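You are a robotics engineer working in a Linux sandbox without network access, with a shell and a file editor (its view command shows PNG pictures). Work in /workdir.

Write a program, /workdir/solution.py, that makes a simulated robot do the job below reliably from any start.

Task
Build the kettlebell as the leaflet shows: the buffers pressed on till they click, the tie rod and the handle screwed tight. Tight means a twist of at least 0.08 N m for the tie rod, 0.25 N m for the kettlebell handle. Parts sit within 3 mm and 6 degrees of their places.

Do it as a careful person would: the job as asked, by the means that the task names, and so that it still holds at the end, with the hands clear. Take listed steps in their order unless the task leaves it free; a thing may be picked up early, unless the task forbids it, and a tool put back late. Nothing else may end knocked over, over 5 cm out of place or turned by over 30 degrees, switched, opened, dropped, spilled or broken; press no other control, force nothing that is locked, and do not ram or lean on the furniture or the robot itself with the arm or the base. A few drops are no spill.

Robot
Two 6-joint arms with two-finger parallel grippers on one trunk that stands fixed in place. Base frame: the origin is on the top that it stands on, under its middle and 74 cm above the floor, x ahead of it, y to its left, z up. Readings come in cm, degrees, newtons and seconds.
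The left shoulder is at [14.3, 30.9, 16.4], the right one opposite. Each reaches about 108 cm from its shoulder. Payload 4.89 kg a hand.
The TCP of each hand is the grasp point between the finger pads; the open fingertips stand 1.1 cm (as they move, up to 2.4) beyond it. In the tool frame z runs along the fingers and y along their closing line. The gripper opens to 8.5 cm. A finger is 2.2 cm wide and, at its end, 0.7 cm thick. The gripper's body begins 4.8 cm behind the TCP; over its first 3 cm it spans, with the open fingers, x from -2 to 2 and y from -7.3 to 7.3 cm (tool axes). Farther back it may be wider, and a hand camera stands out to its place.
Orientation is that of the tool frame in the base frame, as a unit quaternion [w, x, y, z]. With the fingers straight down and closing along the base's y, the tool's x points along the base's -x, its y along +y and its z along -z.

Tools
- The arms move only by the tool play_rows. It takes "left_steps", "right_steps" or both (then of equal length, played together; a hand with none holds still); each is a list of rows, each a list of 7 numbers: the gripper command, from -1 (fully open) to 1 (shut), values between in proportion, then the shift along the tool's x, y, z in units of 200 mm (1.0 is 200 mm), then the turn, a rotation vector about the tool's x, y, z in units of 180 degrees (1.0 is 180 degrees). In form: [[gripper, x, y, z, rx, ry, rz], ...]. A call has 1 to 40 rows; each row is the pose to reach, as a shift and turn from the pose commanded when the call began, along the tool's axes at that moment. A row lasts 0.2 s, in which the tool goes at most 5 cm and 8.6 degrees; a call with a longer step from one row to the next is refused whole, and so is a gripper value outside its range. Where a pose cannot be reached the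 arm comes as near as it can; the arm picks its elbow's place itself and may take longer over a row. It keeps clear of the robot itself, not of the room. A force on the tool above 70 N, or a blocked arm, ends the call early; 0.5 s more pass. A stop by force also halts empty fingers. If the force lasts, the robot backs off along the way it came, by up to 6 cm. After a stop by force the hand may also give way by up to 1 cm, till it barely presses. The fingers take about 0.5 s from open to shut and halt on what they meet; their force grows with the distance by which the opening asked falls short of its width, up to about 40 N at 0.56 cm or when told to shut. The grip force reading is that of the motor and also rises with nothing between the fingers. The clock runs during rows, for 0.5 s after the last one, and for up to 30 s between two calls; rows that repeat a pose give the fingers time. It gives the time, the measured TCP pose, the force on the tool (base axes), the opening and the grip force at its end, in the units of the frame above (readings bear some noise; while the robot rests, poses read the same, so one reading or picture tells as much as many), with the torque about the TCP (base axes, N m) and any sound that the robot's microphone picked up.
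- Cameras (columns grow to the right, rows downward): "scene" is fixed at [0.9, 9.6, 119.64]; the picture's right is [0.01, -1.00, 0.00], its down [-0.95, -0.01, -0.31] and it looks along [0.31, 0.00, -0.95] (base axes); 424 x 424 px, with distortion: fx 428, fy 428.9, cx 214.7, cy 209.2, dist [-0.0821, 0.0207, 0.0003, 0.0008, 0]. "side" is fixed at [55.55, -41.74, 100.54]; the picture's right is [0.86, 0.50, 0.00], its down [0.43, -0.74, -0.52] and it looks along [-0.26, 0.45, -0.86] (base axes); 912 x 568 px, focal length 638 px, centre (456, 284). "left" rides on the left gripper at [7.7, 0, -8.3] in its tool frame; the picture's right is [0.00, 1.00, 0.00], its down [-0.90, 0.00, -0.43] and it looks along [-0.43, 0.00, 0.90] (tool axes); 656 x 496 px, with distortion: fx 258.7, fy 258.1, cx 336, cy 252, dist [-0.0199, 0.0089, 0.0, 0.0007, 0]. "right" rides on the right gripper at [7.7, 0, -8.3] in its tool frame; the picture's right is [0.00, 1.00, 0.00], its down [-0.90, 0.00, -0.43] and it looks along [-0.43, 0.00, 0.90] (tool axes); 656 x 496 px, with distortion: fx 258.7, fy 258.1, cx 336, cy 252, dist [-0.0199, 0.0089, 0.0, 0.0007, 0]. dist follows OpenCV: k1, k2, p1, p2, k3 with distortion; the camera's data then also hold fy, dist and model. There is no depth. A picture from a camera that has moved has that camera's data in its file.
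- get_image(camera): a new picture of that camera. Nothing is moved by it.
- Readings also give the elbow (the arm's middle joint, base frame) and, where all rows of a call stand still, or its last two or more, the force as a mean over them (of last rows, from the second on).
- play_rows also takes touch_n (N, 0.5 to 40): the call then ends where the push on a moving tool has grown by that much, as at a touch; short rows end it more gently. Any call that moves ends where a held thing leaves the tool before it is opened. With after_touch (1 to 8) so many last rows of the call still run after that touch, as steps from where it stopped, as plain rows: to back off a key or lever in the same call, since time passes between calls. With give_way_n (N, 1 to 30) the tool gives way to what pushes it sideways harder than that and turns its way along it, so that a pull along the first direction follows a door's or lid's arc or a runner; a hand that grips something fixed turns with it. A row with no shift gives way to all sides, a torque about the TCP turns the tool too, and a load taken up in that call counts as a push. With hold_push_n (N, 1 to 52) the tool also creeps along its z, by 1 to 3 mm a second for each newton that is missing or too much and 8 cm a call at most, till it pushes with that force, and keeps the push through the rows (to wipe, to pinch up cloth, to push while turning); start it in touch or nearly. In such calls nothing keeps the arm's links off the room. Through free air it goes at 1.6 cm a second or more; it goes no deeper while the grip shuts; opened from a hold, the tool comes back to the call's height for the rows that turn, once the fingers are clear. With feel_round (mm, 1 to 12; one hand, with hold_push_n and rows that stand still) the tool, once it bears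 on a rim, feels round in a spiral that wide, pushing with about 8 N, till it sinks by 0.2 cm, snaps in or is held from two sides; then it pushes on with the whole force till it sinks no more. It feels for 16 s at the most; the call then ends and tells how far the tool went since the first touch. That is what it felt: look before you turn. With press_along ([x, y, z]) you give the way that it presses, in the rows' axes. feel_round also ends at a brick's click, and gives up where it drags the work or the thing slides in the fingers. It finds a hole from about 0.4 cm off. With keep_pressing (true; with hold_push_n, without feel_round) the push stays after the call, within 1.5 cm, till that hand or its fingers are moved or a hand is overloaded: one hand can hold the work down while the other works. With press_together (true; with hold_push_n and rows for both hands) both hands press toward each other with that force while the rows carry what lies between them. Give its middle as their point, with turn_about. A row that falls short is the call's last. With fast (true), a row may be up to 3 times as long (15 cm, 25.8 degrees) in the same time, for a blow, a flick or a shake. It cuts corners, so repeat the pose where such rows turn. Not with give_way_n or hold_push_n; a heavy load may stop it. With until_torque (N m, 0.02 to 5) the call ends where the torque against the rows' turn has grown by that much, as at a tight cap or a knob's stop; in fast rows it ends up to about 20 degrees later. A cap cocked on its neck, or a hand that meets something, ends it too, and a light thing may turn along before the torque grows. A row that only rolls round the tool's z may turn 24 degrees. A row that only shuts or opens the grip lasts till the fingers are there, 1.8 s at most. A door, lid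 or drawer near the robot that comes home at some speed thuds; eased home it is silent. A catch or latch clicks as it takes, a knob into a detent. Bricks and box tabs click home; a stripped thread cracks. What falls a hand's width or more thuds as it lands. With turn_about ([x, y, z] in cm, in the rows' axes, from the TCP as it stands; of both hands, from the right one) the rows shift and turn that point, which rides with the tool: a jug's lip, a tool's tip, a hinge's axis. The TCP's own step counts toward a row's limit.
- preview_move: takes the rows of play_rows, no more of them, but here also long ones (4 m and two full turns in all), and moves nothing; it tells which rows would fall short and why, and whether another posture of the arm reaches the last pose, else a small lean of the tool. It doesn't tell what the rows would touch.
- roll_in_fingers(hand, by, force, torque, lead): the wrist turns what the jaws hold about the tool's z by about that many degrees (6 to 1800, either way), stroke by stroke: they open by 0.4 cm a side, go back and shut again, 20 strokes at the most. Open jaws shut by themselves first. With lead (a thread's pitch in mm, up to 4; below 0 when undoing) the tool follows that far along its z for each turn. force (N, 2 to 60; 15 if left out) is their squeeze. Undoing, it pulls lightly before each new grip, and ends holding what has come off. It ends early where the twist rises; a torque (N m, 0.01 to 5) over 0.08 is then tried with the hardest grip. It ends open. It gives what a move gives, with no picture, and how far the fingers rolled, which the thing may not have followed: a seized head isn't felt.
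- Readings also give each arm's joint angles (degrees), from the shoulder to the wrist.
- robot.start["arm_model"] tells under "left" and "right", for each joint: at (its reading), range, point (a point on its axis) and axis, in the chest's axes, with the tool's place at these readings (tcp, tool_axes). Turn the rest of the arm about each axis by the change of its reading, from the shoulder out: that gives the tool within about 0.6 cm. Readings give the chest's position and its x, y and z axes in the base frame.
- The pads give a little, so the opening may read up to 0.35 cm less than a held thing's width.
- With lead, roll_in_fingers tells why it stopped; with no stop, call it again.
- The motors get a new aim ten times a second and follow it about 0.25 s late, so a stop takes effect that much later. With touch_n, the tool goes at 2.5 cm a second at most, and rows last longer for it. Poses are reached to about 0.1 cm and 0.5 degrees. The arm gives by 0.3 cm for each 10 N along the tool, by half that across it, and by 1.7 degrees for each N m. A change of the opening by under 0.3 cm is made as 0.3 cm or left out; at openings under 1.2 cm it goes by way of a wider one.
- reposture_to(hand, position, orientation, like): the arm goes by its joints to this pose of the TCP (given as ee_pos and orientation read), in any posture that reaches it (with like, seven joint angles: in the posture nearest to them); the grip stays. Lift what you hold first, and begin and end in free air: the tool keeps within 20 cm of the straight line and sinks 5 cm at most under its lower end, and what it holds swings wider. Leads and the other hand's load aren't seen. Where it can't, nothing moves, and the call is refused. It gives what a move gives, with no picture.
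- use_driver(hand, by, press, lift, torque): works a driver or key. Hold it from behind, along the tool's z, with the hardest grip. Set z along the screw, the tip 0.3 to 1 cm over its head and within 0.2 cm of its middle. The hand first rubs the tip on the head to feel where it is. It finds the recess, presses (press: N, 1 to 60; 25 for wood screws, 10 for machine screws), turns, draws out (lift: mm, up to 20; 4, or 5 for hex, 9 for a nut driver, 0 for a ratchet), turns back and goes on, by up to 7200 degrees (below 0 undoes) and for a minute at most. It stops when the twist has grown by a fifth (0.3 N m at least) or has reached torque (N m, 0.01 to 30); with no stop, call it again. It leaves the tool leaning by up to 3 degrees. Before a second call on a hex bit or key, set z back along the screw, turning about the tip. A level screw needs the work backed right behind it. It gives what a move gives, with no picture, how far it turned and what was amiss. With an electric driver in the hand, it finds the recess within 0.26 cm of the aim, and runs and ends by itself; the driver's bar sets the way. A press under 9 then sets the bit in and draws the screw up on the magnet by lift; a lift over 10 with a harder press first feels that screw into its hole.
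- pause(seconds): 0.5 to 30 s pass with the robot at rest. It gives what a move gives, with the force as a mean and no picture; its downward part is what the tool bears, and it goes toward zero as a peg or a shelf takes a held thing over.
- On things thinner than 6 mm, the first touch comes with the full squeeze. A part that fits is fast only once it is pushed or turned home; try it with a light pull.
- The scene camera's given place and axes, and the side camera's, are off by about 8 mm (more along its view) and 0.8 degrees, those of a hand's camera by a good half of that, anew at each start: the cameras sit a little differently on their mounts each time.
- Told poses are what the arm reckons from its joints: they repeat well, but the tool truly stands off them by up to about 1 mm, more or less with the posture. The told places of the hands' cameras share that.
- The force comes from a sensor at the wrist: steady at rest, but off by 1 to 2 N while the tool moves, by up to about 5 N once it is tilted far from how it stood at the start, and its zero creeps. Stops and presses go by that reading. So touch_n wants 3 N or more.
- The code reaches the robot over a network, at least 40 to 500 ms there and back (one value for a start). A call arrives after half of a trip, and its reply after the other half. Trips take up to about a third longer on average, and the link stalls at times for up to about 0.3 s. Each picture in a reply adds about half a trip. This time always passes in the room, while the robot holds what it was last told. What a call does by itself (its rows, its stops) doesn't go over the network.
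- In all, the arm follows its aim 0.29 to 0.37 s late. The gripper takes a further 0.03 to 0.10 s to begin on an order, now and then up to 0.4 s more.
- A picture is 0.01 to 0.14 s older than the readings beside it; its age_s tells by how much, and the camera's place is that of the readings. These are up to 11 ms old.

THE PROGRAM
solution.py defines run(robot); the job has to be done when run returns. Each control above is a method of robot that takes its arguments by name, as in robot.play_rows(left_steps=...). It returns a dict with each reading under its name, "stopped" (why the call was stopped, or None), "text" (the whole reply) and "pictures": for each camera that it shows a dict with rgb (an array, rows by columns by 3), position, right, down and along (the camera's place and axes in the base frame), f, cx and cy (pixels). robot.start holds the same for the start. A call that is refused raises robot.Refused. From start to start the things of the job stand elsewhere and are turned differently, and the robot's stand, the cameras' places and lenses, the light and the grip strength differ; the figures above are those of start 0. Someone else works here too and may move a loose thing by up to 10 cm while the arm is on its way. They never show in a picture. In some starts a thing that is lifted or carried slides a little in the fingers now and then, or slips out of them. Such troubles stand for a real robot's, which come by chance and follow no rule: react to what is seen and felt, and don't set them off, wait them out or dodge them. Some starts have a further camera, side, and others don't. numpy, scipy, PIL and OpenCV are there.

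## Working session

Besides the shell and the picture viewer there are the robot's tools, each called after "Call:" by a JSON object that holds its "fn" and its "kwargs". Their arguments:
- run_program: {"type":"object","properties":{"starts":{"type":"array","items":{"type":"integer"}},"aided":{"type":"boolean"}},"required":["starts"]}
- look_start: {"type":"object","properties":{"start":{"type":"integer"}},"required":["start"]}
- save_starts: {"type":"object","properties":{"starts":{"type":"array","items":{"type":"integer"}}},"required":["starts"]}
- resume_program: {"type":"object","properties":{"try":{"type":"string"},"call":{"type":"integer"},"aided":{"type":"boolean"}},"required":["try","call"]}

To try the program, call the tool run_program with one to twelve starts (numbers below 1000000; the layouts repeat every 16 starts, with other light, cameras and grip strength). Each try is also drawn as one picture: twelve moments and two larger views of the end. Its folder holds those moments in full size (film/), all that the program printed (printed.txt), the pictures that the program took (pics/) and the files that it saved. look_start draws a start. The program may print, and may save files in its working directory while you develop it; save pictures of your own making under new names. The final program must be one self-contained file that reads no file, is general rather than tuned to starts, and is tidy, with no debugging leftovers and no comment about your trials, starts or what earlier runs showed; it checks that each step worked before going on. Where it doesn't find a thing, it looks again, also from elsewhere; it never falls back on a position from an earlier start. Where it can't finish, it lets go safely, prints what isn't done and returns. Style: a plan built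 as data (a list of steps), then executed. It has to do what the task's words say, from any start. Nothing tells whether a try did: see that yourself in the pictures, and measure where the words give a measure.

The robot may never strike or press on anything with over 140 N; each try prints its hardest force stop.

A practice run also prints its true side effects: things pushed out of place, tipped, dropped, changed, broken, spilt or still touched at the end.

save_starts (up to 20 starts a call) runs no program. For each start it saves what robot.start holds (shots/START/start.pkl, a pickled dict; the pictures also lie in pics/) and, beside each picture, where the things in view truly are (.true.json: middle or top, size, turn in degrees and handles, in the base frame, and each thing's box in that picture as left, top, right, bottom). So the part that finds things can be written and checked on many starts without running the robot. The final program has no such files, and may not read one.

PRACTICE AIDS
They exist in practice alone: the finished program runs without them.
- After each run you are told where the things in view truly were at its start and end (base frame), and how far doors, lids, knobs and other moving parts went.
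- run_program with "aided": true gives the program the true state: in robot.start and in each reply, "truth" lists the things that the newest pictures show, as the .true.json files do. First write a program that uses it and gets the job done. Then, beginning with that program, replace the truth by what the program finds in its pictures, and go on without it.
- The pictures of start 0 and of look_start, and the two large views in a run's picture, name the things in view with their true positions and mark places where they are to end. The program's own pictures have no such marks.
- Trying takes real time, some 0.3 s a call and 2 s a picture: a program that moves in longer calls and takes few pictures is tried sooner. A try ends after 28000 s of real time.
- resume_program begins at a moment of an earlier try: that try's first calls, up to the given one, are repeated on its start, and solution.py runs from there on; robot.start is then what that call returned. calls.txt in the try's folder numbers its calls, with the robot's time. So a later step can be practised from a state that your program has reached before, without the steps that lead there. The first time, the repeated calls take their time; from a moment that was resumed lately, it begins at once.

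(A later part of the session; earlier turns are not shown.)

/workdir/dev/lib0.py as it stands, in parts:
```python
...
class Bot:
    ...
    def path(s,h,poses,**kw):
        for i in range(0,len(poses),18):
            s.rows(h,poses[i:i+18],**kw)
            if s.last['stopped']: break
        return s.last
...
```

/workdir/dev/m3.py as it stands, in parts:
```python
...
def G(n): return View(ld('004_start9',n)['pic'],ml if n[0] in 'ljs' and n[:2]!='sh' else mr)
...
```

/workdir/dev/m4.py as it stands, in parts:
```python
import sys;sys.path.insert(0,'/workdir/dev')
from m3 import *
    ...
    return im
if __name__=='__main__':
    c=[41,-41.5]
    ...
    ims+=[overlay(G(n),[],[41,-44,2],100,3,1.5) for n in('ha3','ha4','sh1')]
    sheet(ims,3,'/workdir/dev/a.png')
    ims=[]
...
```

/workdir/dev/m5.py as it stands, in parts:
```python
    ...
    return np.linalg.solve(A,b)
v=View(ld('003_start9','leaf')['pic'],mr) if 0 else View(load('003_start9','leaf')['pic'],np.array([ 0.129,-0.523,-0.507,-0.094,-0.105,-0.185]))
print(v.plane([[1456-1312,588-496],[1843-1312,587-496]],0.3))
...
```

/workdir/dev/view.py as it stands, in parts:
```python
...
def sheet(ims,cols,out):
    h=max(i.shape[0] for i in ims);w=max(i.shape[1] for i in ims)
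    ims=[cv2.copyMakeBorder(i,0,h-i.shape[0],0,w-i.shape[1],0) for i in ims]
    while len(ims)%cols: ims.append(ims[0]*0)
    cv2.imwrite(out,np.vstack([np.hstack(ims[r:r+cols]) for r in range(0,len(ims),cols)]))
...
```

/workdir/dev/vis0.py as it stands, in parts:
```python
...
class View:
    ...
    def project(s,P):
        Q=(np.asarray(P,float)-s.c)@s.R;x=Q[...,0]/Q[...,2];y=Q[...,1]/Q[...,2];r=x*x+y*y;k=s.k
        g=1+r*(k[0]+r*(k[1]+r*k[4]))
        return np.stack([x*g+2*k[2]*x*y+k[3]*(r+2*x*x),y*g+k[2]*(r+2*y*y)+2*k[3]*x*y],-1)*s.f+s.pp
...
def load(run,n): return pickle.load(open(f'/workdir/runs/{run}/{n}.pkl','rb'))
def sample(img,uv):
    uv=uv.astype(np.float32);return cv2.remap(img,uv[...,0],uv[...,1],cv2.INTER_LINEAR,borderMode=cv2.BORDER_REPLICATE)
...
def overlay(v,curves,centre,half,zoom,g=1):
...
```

```bash
cd /workdir; cat runs/007_start9/printed.txt | cut -c1-200
```

```text
pre t=332.6 r p=[34.06 -0.6  14.51] z=[-0.004  0.002] yaw=60.1 F=[0.0, 0.0, 0.3] T=[0.01, 0.0, 0.0] w=2.6 g=0.0
grip t=334.0 r p=[34.06 -0.6  14.52] z=[-0.004  0.002] yaw=60.1 F=[0.3, -0.1, 0.1] T=[0.0, 0.03, 0.0] w=1.47 g=41.1
turn t=334.9 r p=[34.05 -0.61 14.52] z=[-0.001  0.002] yaw=58.3 F=[-0.3, -0.8, 0.0] T=[0.03, -0.05, 0.09] w=1.47 g=40.4
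   truth tie rod [34.1, -0.5, 9.2] -89.0 0 [1.2, 17.1]
turn t=335.9 r p=[34.04 -0.62 14.52] z=[0. 0.] yaw=56.3 F=[0.0, -1.0, 0.7] T=[0.06, 0.01, 0.08] w=1.47 g=40.3
   truth tie rod [34.1, -0.5, 9.2] -89.0 0 [1.2, 17.1]
turn t=336.9 r p=[34.04 -0.62 14.52] z=[0. 0.] yaw=54.3 F=[-0.6, 0.0, 0.3] T=[-0.01, -0.05, 0.06] w=1.47 g=40.8
   truth tie rod [34.1, -0.5, 9.2] -89.0 0 [1.2, 17.1]
turn t=337.8 r p=[34.03 -0.63 14.52] z=[0. 0.] yaw=52.3 F=[-0.2, -0.6, 0.0] T=[0.06, 0.0, 0.04] w=1.47 g=41.1
   truth tie rod [34.1, -0.5, 9.2] -89.0 0 [1.2, 17.1]
turn t=338.8 r p=[34.03 -0.62 14.52] z=[0. 0.] yaw=50.2 F=[-0.2, -0.3, 0.4] T=[0.07, -0.03, 0.03] w=1.47 g=40.6
   truth tie rod [34.1, -0.5, 9.2] -89.0 0 [1.2, 17.1]
turn t=339.8 r p=[34.02 -0.62 14.52] z=[ 0.001 -0.002] yaw=48.3 F=[-0.4, 0.1, 0.7] T=[0.01, -0.06, 0.06] w=1.45 g=41.0
   truth tie rod [34.1, -0.5, 9.2] -89.0 0 [1.2, 17.1]
turn t=340.7 r p=[34.02 -0.62 14.52] z=[ 0.001 -0.002] yaw=46.5 F=[0.1, -1.0, 0.4] T=[0.16, 0.02, 0.11] w=1.45 g=40.7
   truth tie rod [34.1, -0.5, 9.2] -89.0 0 [1.2, 17.1]
turn t=341.7 r p=[34.02 -0.62 14.52] z=[ 0.001 -0.002] yaw=44.5 F=[0.2, -0.2, 0.0] T=[0.04, 0.01, 0.16] w=1.45 g=41.5
   truth tie rod [34.1, -0.5, 9.2] -89.0 0 [1.2, 17.1]
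turn t=342.7 r p=[34.02 -0.62 14.52] z=[ 0.001 -0.002] yaw=42.6 F=[-0.2, -0.1, 0.0] T=[0.01, -0.06, 0.22] w=1.47 g=40.8
   truth tie rod [34.1, -0.5, 9.2] -89.0 0 [1.2, 17.1]
turn t=343.7 r p=[34.01 -0.62 14.52] z=[ 0.001 -0.002] yaw=40.4 F=[0.3, -0.6, 0.7] T=[0.07, 0.03, 0.24] w=1.47 g=40.7
   truth tie rod [34.1, -0.5, 9.2] -89.0 0 [1.2, 17.1]
turn t=344.7 r p=[34.01 -0.62 14.52] z=[ 0.001 -0.002] yaw=38.6 F=[0.2, -0.1, -0.1] T=[0.01, 0.02, 0.2] w=1.47 g=40.6
   truth tie rod [34.1, -0.5, 9.2] -89.0 0 [1.2, 17.1]
turn t=345.7 r p=[34.01 -0.62 14.52] z=[ 0.001 -0.002] yaw=36.6 F=[-0.3, -0.4, 0.3] T=[0.05, -0.05, 0.2] w=1.47 g=40.6
   truth tie rod [34.1, -0.5, 9.2] -89.0 0 [1.2, 17.1]
turn t=346.6 r p=[34.   -0.62 14.51] z=[ 0.001 -0.002] yaw=31.5 F=[0.5, -0.5, 0.4] T=[0.1, 0.08, 0.15] w=1.47 g=40.6
   truth tie rod [34.1, -0.5, 9.2] -89.0 0 [1.2, 17.1]
turn t=347.6 r p=[34.01 -0.61 14.51] z=[0. 0.] yaw=26.3 F=[-3.0, 0.5, 0.4] T=[0.02, -0.02, 0.08] w=1.47 g=41.3
   truth tie rod [34.1, -0.5, 9.2] -89.0 0 [1.2, 17.1]
turn t=348.6 r p=[34.01 -0.6  14.51] z=[0. 0.] yaw=21.4 F=[-0.3, -0.4, 0.6] T=[0.08, 0.0, 0.03] w=1.47 g=41.0
   truth tie rod [34.1, -0.5, 9.2] -89.0 0 [1.2, 17.1]
turn t=349.5 r p=[34.02 -0.6  14.51] z=[-0.002 -0.   ] yaw=16.2 F=[-2.8, 0.1, 0.9] T=[0.09, 0.01, 0.11] w=1.45 g=41.0
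   truth tie rod [34.1, -0.5, 9.2] -89.0 0 [1.2, 17.1]
turn t=350.5 r p=[34.02 -0.59 14.51] z=[-0.002 -0.   ] yaw=11.5 F=[0.1, -0.2, 0.5] T=[0.06, 0.02, 0.22] w=1.47 g=41.0
   truth tie rod [34.1, -0.5, 9.2] -89.0 0 [1.2, 17.1]
turn t=351.4 r p=[34.01 -0.59 14.51] z=[-0.002 -0.   ] yaw=6.4 F=[0.1, -0.1, 0.5] T=[0.02, 0.02, 0.19] w=1.47 g=40.7
   truth tie rod [34.1, -0.5, 9.2] -89.0 0 [1.2, 17.1]
turn t=352.4 r p=[34.01 -0.58 14.51] z=[-0.002 -0.   ] yaw=1.5 F=[0.4, -0.3, 0.1] T=[0.07, 0.06, 0.15] w=1.47 g=40.8
   truth tie rod [34.1, -0.5, 9.2] -89.0 0 [1.2, 17.1]
turn t=353.4 r p=[34.04 -0.58 14.51] z=[-0.002  0.   ] yaw=-3.6 F=[0.5, -0.1, 0.2] T=[0.07, -0.02, 0.09] w=1.47 g=40.6
   truth tie rod [34.1, -0.5, 9.2] -89.0 0 [1.2, 17.1]
turn t=354.3 r p=[34.03 -0.58 14.51] z=[-0.002  0.   ] yaw=-8.9 F=[-0.1, -0.4, 0.2] T=[0.08, -0.01, 0.04] w=1.47 g=40.5
   truth tie rod [34.1, -0.5, 9.2] -89.0 0 [1.2, 17.1]
turn t=355.3 r p=[34.03 -0.57 14.51] z=[-0.002  0.   ] yaw=-13.6 F=[0.2, -0.1, 0.2] T=[0.05, 0.01, 0.12] w=1.45 g=40.4
   truth tie rod [34.1, -0.5, 9.2] -89.0 0 [1.2, 17.1]
turn t=356.3 r p=[34.02 -0.57 14.51] z=[-0.002  0.   ] yaw=-18.4 F=[0.0, -0.3, 0.6] T=[0.06, -0.02, 0.23] w=1.47 g=41.1
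   truth tie rod [34.1, -0.5, 9.2] -89.0 0 [1.2, 17.1]
turn t=357.2 r p=[34.02 -0.56 14.5 ] z=[-0.002  0.   ] yaw=-23.4 F=[0.3, -0.3, 0.3] T=[0.07, 0.04, 0.19] w=1.47 g=40.7
   truth tie rod [34.1, -0.5, 9.2] -89.0 0 [1.2, 17.1]
turn t=358.2 r p=[34.05 -0.58 14.5 ] z=[-0.002  0.   ] yaw=-28.6 F=[0.5, -1.0, 0.3] T=[0.09, -0.04, 0.11] w=1.47 g=41.1
   truth tie rod [34.1, -0.5, 9.2] -89.0 0 [1.2, 17.1]
turn t=359.2 r p=[34.05 -0.58 14.5 ] z=[-0.003  0.003] yaw=-33.7 F=[0.0, -0.7, 0.3] T=[0.14, -0.02, 0.08] w=1.47 g=40.9
   truth tie rod [34.1, -0.5, 9.2] -89.0 0 [1.2, 17.1]
turn t=360.1 r p=[34.05 -0.58 14.5 ] z=[-0.003  0.003] yaw=-38.6 F=[0.4, 0.0, 0.6] T=[0.01, 0.03, 0.05] w=1.47 g=40.6
   truth tie rod [34.1, -0.5, 9.2] -89.0 0 [1.2, 17.1]
turn t=361.1 r p=[34.05 -0.57 14.5 ] z=[-0.003  0.003] yaw=-43.5 F=[0.0, -0.3, 0.0] T=[0.07, -0.01, 0.11] w=1.45 g=40.7
   truth tie rod [34.1, -0.5, 9.2] -89.0 0 [1.2, 17.1]
turn t=362.1 r p=[34.05 -0.57 14.5 ] z=[-0.001  0.003] yaw=-48.4 F=[-0.1, -0.3, 0.3] T=[0.09, -0.03, 0.22] w=1.47 g=40.8
   truth tie rod [34.1, -0.5, 9.2] -89.0 0 [1.2, 17.1]
turn t=363.0 r p=[34.04 -0.56 14.5 ] z=[0.    0.004] yaw=-53.3 F=[-0.2, -0.3, 0.5] T=[0.06, -0.06, 0.18] w=1.47 g=40.5
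   truth tie rod [34.1, -0.5, 9.2] -89.0 0 [1.2, 17.1]
```

```bash
cd /workdir; cat > dev/m6.py <<'E'
import sys;sys.path.insert(0,'/workdir/dev')
from m4 import *
def centreline(wt,wb,H,rt,rb,n=14):
    # rounded trapezoid in (u across, v from the boss toward the top bar)
    C=np.array([[wb,0],[wt,H],[-wt,H],[-wb,0]],float);P=[]
    for i,r in enumerate((rb,rt,rt,rb)):
        a=C[i-1]-C[i];b=C[(i+1)%4]-C[i];a/=np.linalg.norm(a);b/=np.linalg.norm(b);half=math.acos(a@b)/2
        m=(a+b)/np.linalg.norm(a+b);cc=C[i]+m*r/math.sin(half);s=C[i]+a*r/math.tan(half)-cc;a0=math.atan2(s[1],s[0])
        P+=[cc+r*np.array([math.cos(t),math.sin(t)]) for t in a0+np.linspace(0,math.pi-2*half,n)]
    P=np.array(P+P[:1]);d=np.r_[0,np.cumsum(np.linalg.norm(np.diff(P,axis=0),axis=1))];t=np.linspace(0,d[-1],120,endpoint=False)
    return np.stack([np.interp(t,d,P[:,0]),np.interp(t,d,P[:,1])],-1)
def model(x,v):
    p=x[:3];R=Rot.from_euler('ZXY',x[3:6],degrees=True).as_matrix()
    c=centreline(*x[6:11]);keep=~((abs(c[:,0])<2.6)&(c[:,1]<2))
    P=p+np.c_[c,0*c[:,0]]@R.T;T=np.roll(P,-1,0)-np.roll(P,1,0)
    def sil(P,T,r):
        d=P-v.c;T=T/np.linalg.norm(T,axis=1)[:,None];d=d-T*(d*T).sum(1)[:,None];L=np.linalg.norm(d,axis=1)[:,None];d/=L;N=np.cross(T,d);s=r/L
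        return [(P+r*(k*N*np.sqrt(1-s*s)-d*s),T) for k in(1,-1)]
    S=sil(P[keep],T[keep],x[11])
    a=np.linspace(0,2*np.pi,40,endpoint=False);ring=np.c_[np.cos(a),0*a,np.sin(a)]@R.T;tang=np.c_[-np.sin(a),0*a,np.cos(a)]@R.T
    for vv,sg in((x[13],-1),(x[14],1)):
        Q=p+R[:,1]*vv+x[12]*ring;d=v.c-Q;f1=(d*ring).sum(1)>0;f2=d@R[:,1]*sg>0
        S.append((Q,tang,(f1!=f2)&((abs(np.cos(a))<.7)|(sg<0))))
    return np.vstack([s[0] for s in S]),np.vstack([s[1] for s in S]),np.concatenate([s[2] if len(s)>2 else np.ones(len(s[0]),bool) for s in S])
def edges2(v,P,T,span):
    uv=v.project(P);t=v.project(P+T*.01)-uv;t/=np.linalg.norm(t,axis=1)[:,None];n=np.stack([t[:,1],-t[:,0]],-1)
    s=np.arange(-span-1,span+1.01,0.25);img=cv2.GaussianBlur(v.rgb,(0,0),0.6)
    prof=sum(sample(img,uv[:,None]+n[:,None]*s[None,:,None]+t[:,None]*o) for o in(-1,0,1))/3
    g=np.linalg.norm(ndi.gaussian_filter1d(prof,2,axis=1,order=1),axis=2)
    k=g[:,4:-4].argmax(1)+4;i=np.arange(len(k));a,b,c=g[i,k-1],g[i,k],g[i,k+1]
    off=s[k]+0.25*0.5*(a-c)/(a-2*b+c-1e-9)
    return uv+n*off[:,None],n,(b>a)&(b>c)&(b>2)
if __name__=='__main__':
    V=[G(n) for n in('ha0','ha1','ha2','sh1')]+[View(load('003_start9',n)['pic'],np.array([ 0.129,-0.523,-0.507,-0.094,-0.105,-0.185])) for n in()]
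    V+=[G('ha3')]
    x=np.array([45.4,-45.1,2.,9,-6,0,6.8,5.2,8,3,2.5,1.25,2.15,-1.7,1.3])
    for span in(8,6,4,3,2,1.5,1.5):
        E=[]
        for v in V:
            P,T,ok=model(x,v);uv,n,o=edges2(v,P,T,span);E.append((v,uv,n,ok&o))
        r=least_squares(lambda x:np.concatenate([((v.project(model(x,v)[0])-uv)*n).sum(1)[o] for v,uv,n,o in E]),x,loss='cauchy',f_scale=span/5);x=r.x
    print(x,np.median(abs(r.fun)))
    sheet([overlay(v,[model(x,v)[0][model(x,v)[2]]],[44.7,-41.5,1.5],100,3,1.5) for v in V],3,'/workdir/dev/a.png')
E
python3 dev/m6.py
```

```text
Traceback (most recent call last):
  File "/workdir/dev/m6.py", line 41, in <module>
    r=least_squares(lambda x:np.concatenate([((v.project(model(x,v)[0])-uv)*n).sum(1)[o] for v,uv,n,o in E]),x,loss='cauchy',f_scale=span/5);x=r.x
  File "/workdir/dev/m6.py", line 41, in <lambda>
    r=least_squares(lambda x:np.concatenate([((v.project(model(x,v)[0])-uv)*n).sum(1)[o] for v,uv,n,o in E]),x,loss='cauchy',f_scale=span/5);x=r.x
                                               ~~~~~~~~~~~~~~~~~~~~~~~~^~~
ValueError: operands could not be broadcast together with shapes (296,2) (284,2) 
```

View /workdir/dev/a.png

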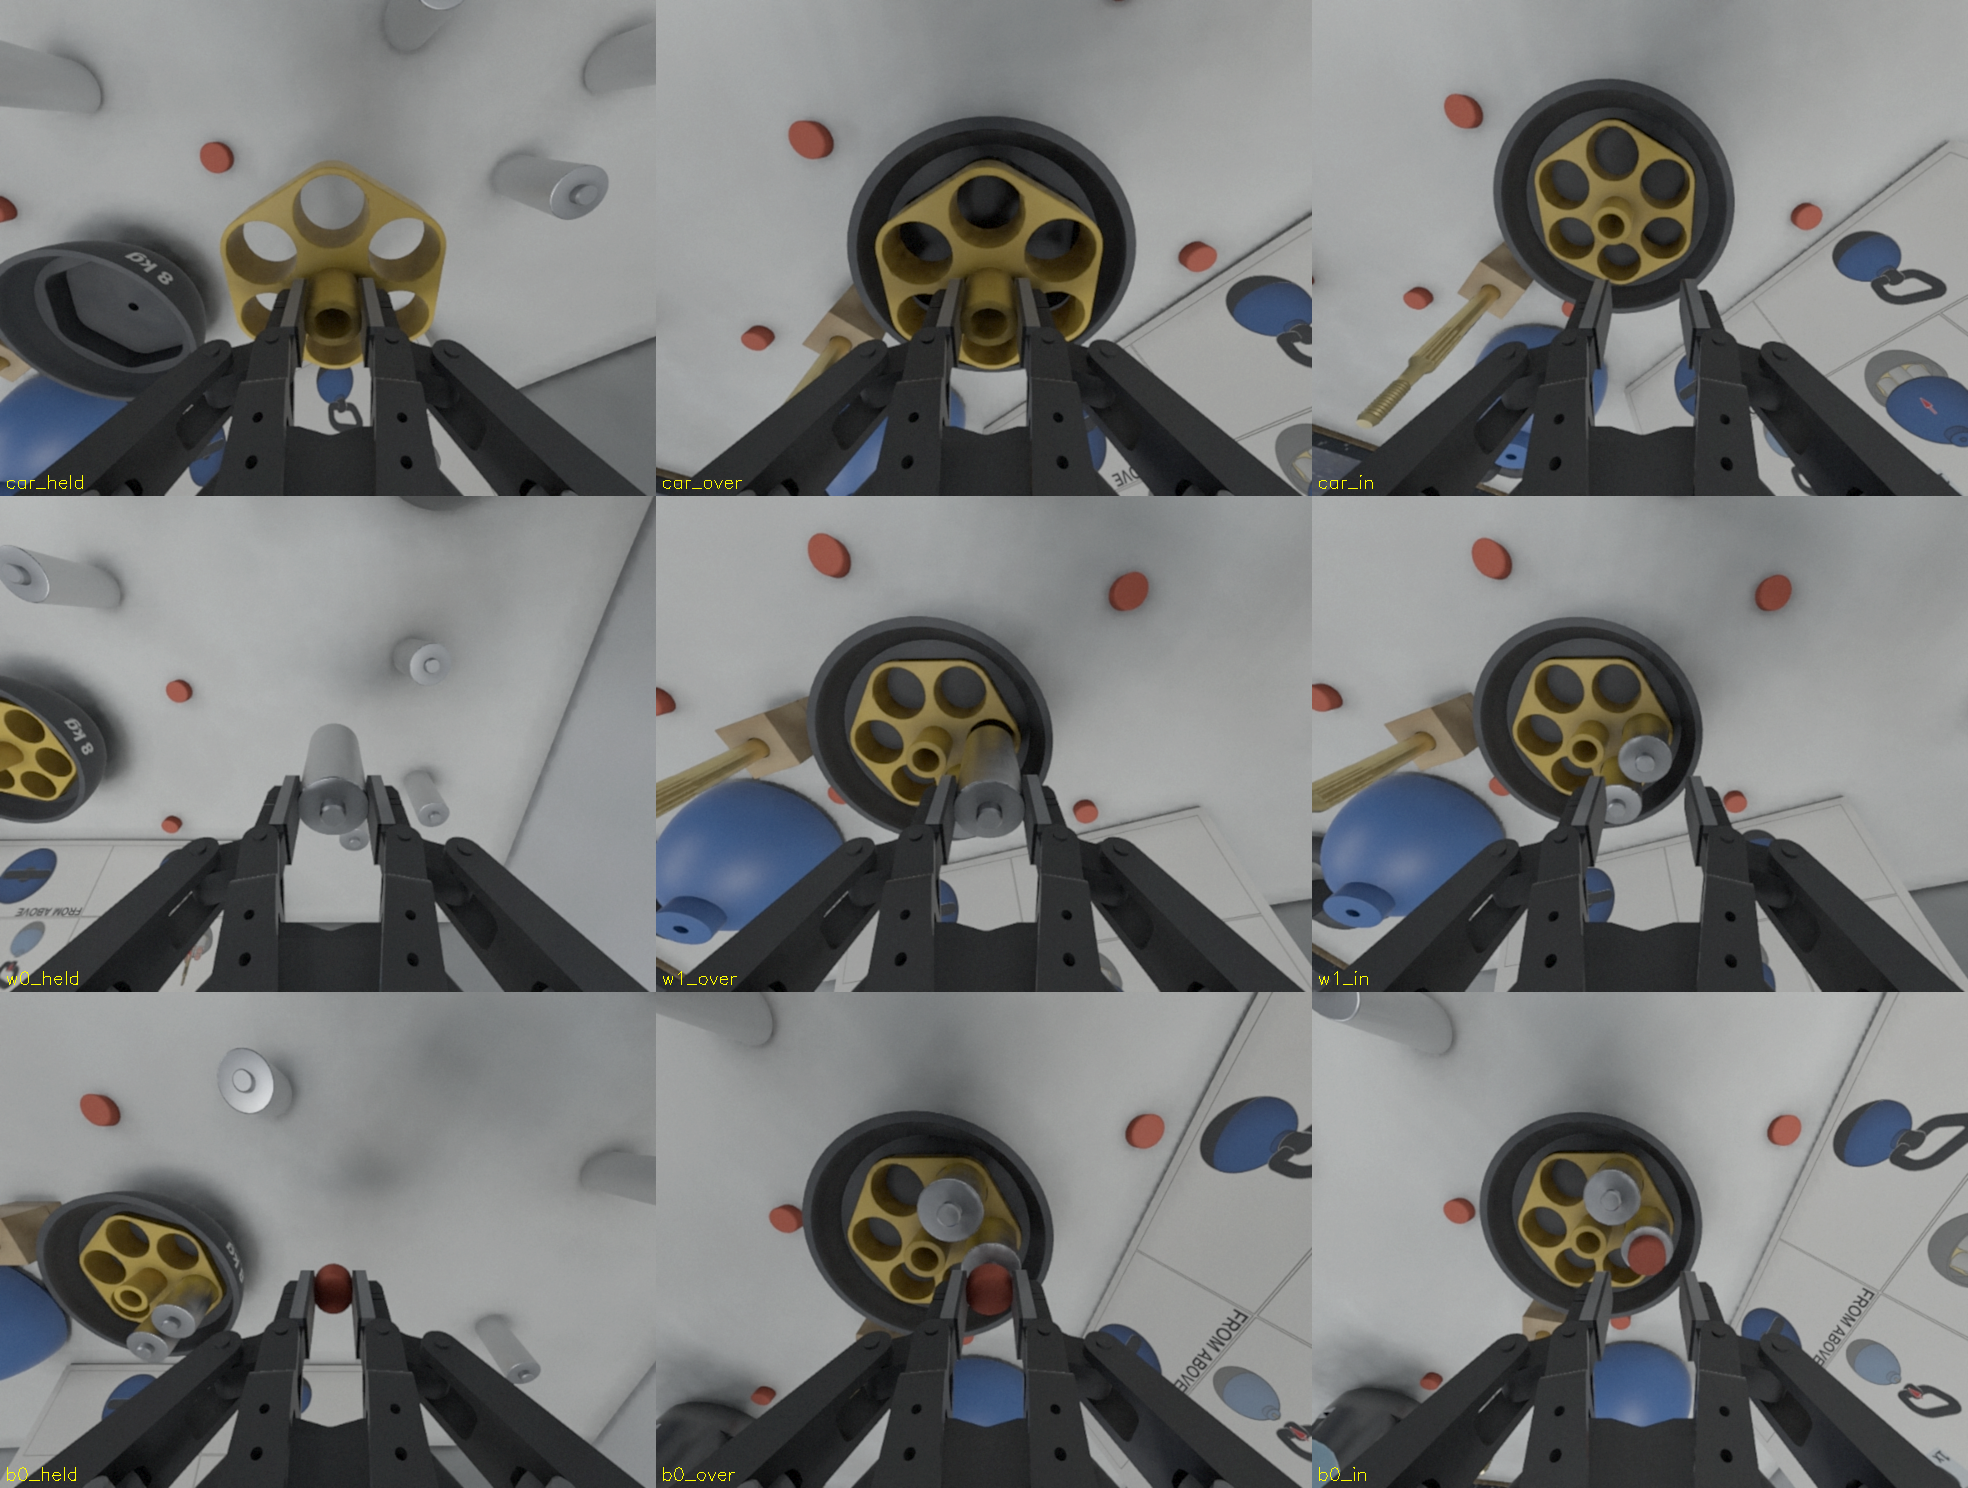

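```bash
cd /workdir; ls; ls dev runs; cat dev/lib0.py
```

```text
dev
pics
runs
shots
solution.py
start0
dev:
a.png
b.png
c.png
e1.py
e2.py
e3.py
e4.py
e5.py
hands.png
kin_check.py
lay.py
leaf0.png
lib0.py
m1.py
m2.py
m3.py
m4.py
m5.py
m6.py
m9l.npy
m9r.npy
scenes.png
sides.png
view.py
vis0.py

runs:
002_start12
003_start9
004_start9
005_start9
006_start9
007_start9
import math, pickle, time
import numpy as np, cv2
from scipy.spatial.transform import Rotation as Rot
np.set_printoptions(precision=3,suppress=True,linewidth=170)
def rv(v): return Rot.from_rotvec(np.radians(v)).as_matrix()
def rx(a): return rv([a,0,0])
def ry(a): return rv([0,a,0])
def rz(a): return rv([0,0,a])
def logr(R): return np.degrees(Rot.from_matrix(R).as_rotvec())
DOWN=np.diag([-1.,1,-1])
def down(yaw=0,tilt=0): return rz(yaw)@DOWN@ry(tilt)
M=np.diag([1.,-1,1])
R0=np.array([[-1.,0,0],[0,0,1],[0,1,0]])
def ik(h,p,R,flip=1):
    if h=='left': p=M@p;R=M@R@M
    W=p-24.2*R[:,2]-[6,-42,16.4]
    rho=math.hypot(W[0],W[1])
    if rho<13.5: return None
    q1=math.degrees(math.atan2(W[1],W[0])-math.asin(13.4/rho))
    Q=rz(-q1)@R; r=math.sqrt(rho*rho-13.4**2)
    q5=flip*math.degrees(math.acos(np.clip(Q[1,2],-1,1)))
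    th=math.atan2(-Q[0,2]*flip,-Q[2,2]*flip)
    a,b=r-10*math.cos(th),W[2]+10*math.sin(th)
    c=(a*a+b*b-42.5**2-39.2**2)/(2*42.5*39.2)
    if abs(c)>1: return None
    q3=math.acos(c); q2=math.atan2(a,b)-math.atan2(39.2*math.sin(q3),42.5+39.2*c)
    q4=(math.degrees(q2+q3-th)+76)%360-76
    S=(ry(math.degrees(th))@rx(-q5)).T@Q@R0.T
    q6=math.degrees(math.atan2(S[0,2],S[0,0]))
    return np.array([q1,math.degrees(q2),math.degrees(q3),q4,q5,q6])
def fk(h,q):
    A=rz(q[0]);B=A@ry(q[1]);C=B@ry(q[2]);D=C@ry(-q[3]);R=D@rx(-q[4])@ry(q[5])@R0
    p=np.array([6,-42,16.4])+42.5*B[:,2]+39.2*C[:,2]+13.4*A[:,1]+10*D[:,0]+24.2*R[:,2]
    return (M@p,M@R@M) if h=='left' else (p,R)
class Bot:
    def __init__(s,robot):
        s.r=robot;s.last=robot.start;s.grip={'left':-1.,'right':-1.};s.n=0
    def pose(s,h):
        q=s.last[h+'_orientation']
        return np.array(s.last[h+'_ee_pos']),Rot.from_quat(list(q[1:])+[q[0]]).as_matrix()
    def q(s,h): return np.array(s.last[h+'_joint angles'])[[0,1,3,4,5,6]]
    def say(s,h,tag=''):
        L=s.last;p,R=s.pose(h)
        print(f"{tag} t={L['t']} {h} p={p} z={R[:,2]} yaw={math.degrees(math.atan2(-R[0,1],R[1,1])):.1f} F={L[h+'_force']} T={L[h+'_torque']} w={L[h+'_width']} g={L[h+'_grip_force']} stop={L['stopped']}", [ (k,L[k]) for k in L if k not in s.r.start and k!='truth'])
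    def rows(s,h,poses,**kw):
        p0,R0_=s.pose(h)
        rows=[[s.grip[h],*(R0_.T@(p-p0)/20),*(logr(R0_.T@R)/180)] for p,R in poses]
        rows=[[float(x) for x in r] for r in rows]
        s.last=s.r.play_rows(**{h+'_steps':rows},**kw)
        return s.last
    def path(s,h,poses,**kw):
        for i in range(0,len(poses),18):
            s.rows(h,poses[i:i+18],**kw)
            if s.last['stopped']: break
        return s.last
    def line(s,h,p,R=None,step=4.,turn=8.,**kw):
        p0,Ra=s.pose(h);R=Ra if R is None else R;p=np.array(p,float)
        w=logr(Ra.T@R);n=max(1,math.ceil(max(np.linalg.norm(p-p0)/step,np.linalg.norm(w)/turn)))
        return s.path(h,[(p0+(p-p0)*k/n,Ra@rv(w*k/n)) for k in range(1,n+1)],**kw)
    def go(s,h,p,R,flip=1):
        qa=s.q(h);qb=ik(h,np.array(p,float),R,flip)
        n=1
        while True:
            P=[fk(h,qa+(qb-qa)*k/n) for k in range(n+1)]
            if all(np.linalg.norm(a[0]-b[0])<4 and np.linalg.norm(logr(a[1].T@b[1]))<8 for a,b in zip(P,P[1:])):break
            n+=1
        return s.path(h,P[1:])
    def jaws(s,h,w):
        s.grip[h]=float(np.clip(1-2*w/8.5,-1,1))
        return s.rows(h,[s.pose(h)]*2)
    def snap(s,c,name):
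        r=s.r.get_image(camera=c)
        if 't' in r: s.last=r
        pic=r['pictures'][c]
        pickle.dump({'pic':pic,'read':{k:v for k,v in s.last.items() if k!='pictures'}},open(f'{name}.pkl','wb'))
        return pic
def cam_pose(target,dist,az,el,roll=0):
    """tool pose whose camera looks at target from azimuth az, elevation el"""
    d=-np.array([math.cos(math.radians(el))*math.cos(math.radians(az)),math.cos(math.radians(el))*math.sin(math.radians(az)),math.sin(math.radians(el))])
    c=np.array(target)-d*dist
    R=down(az+180,-(90-el)+25.5-12)
    return c-R@[7.7,0,-8.3],R
KEEP=('left_mean force','right_mean force')
def extra(L):
    return [l for l in L['text'].split('\n') if not l.startswith(('t:','left_','right_','chest','left joints','right joints'))]
def say(s,h,tag=''):
    L=s.last;p,R=s.pose(h)
    print(f"{tag} t={L['t']} {h[0]} p={p} z={R[:2,2]} yaw={math.degrees(math.atan2(-R[0,1],R[1,1])):.1f} F={L[h+'_force']} T={L[h+'_torque']} w={L[h+'_width']} g={L[h+'_grip_force']}", *extra(L))
Bot.say=say
def fine(s,h,p,R,n=2):
    for i in range(n):
        s.rows(h,[(np.array(p,float),R)]*2)
        a,B=s.pose(h)
        if np.linalg.norm(a-p)<.03 and np.linalg.norm(logr(B.T@R))<.2:break
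Bot.fine=fine
def tr(b,name,near):
    T=[t for t in b.last.get('truth',[]) if t['name']==name]
    if T:
        t=min(T,key=lambda t:np.linalg.norm(np.array(t['centre'][:2])-near[:2]));print('   truth',t['name'],t['centre'],t['yaw'],t['tilt'],t['foot_top_z'])
```

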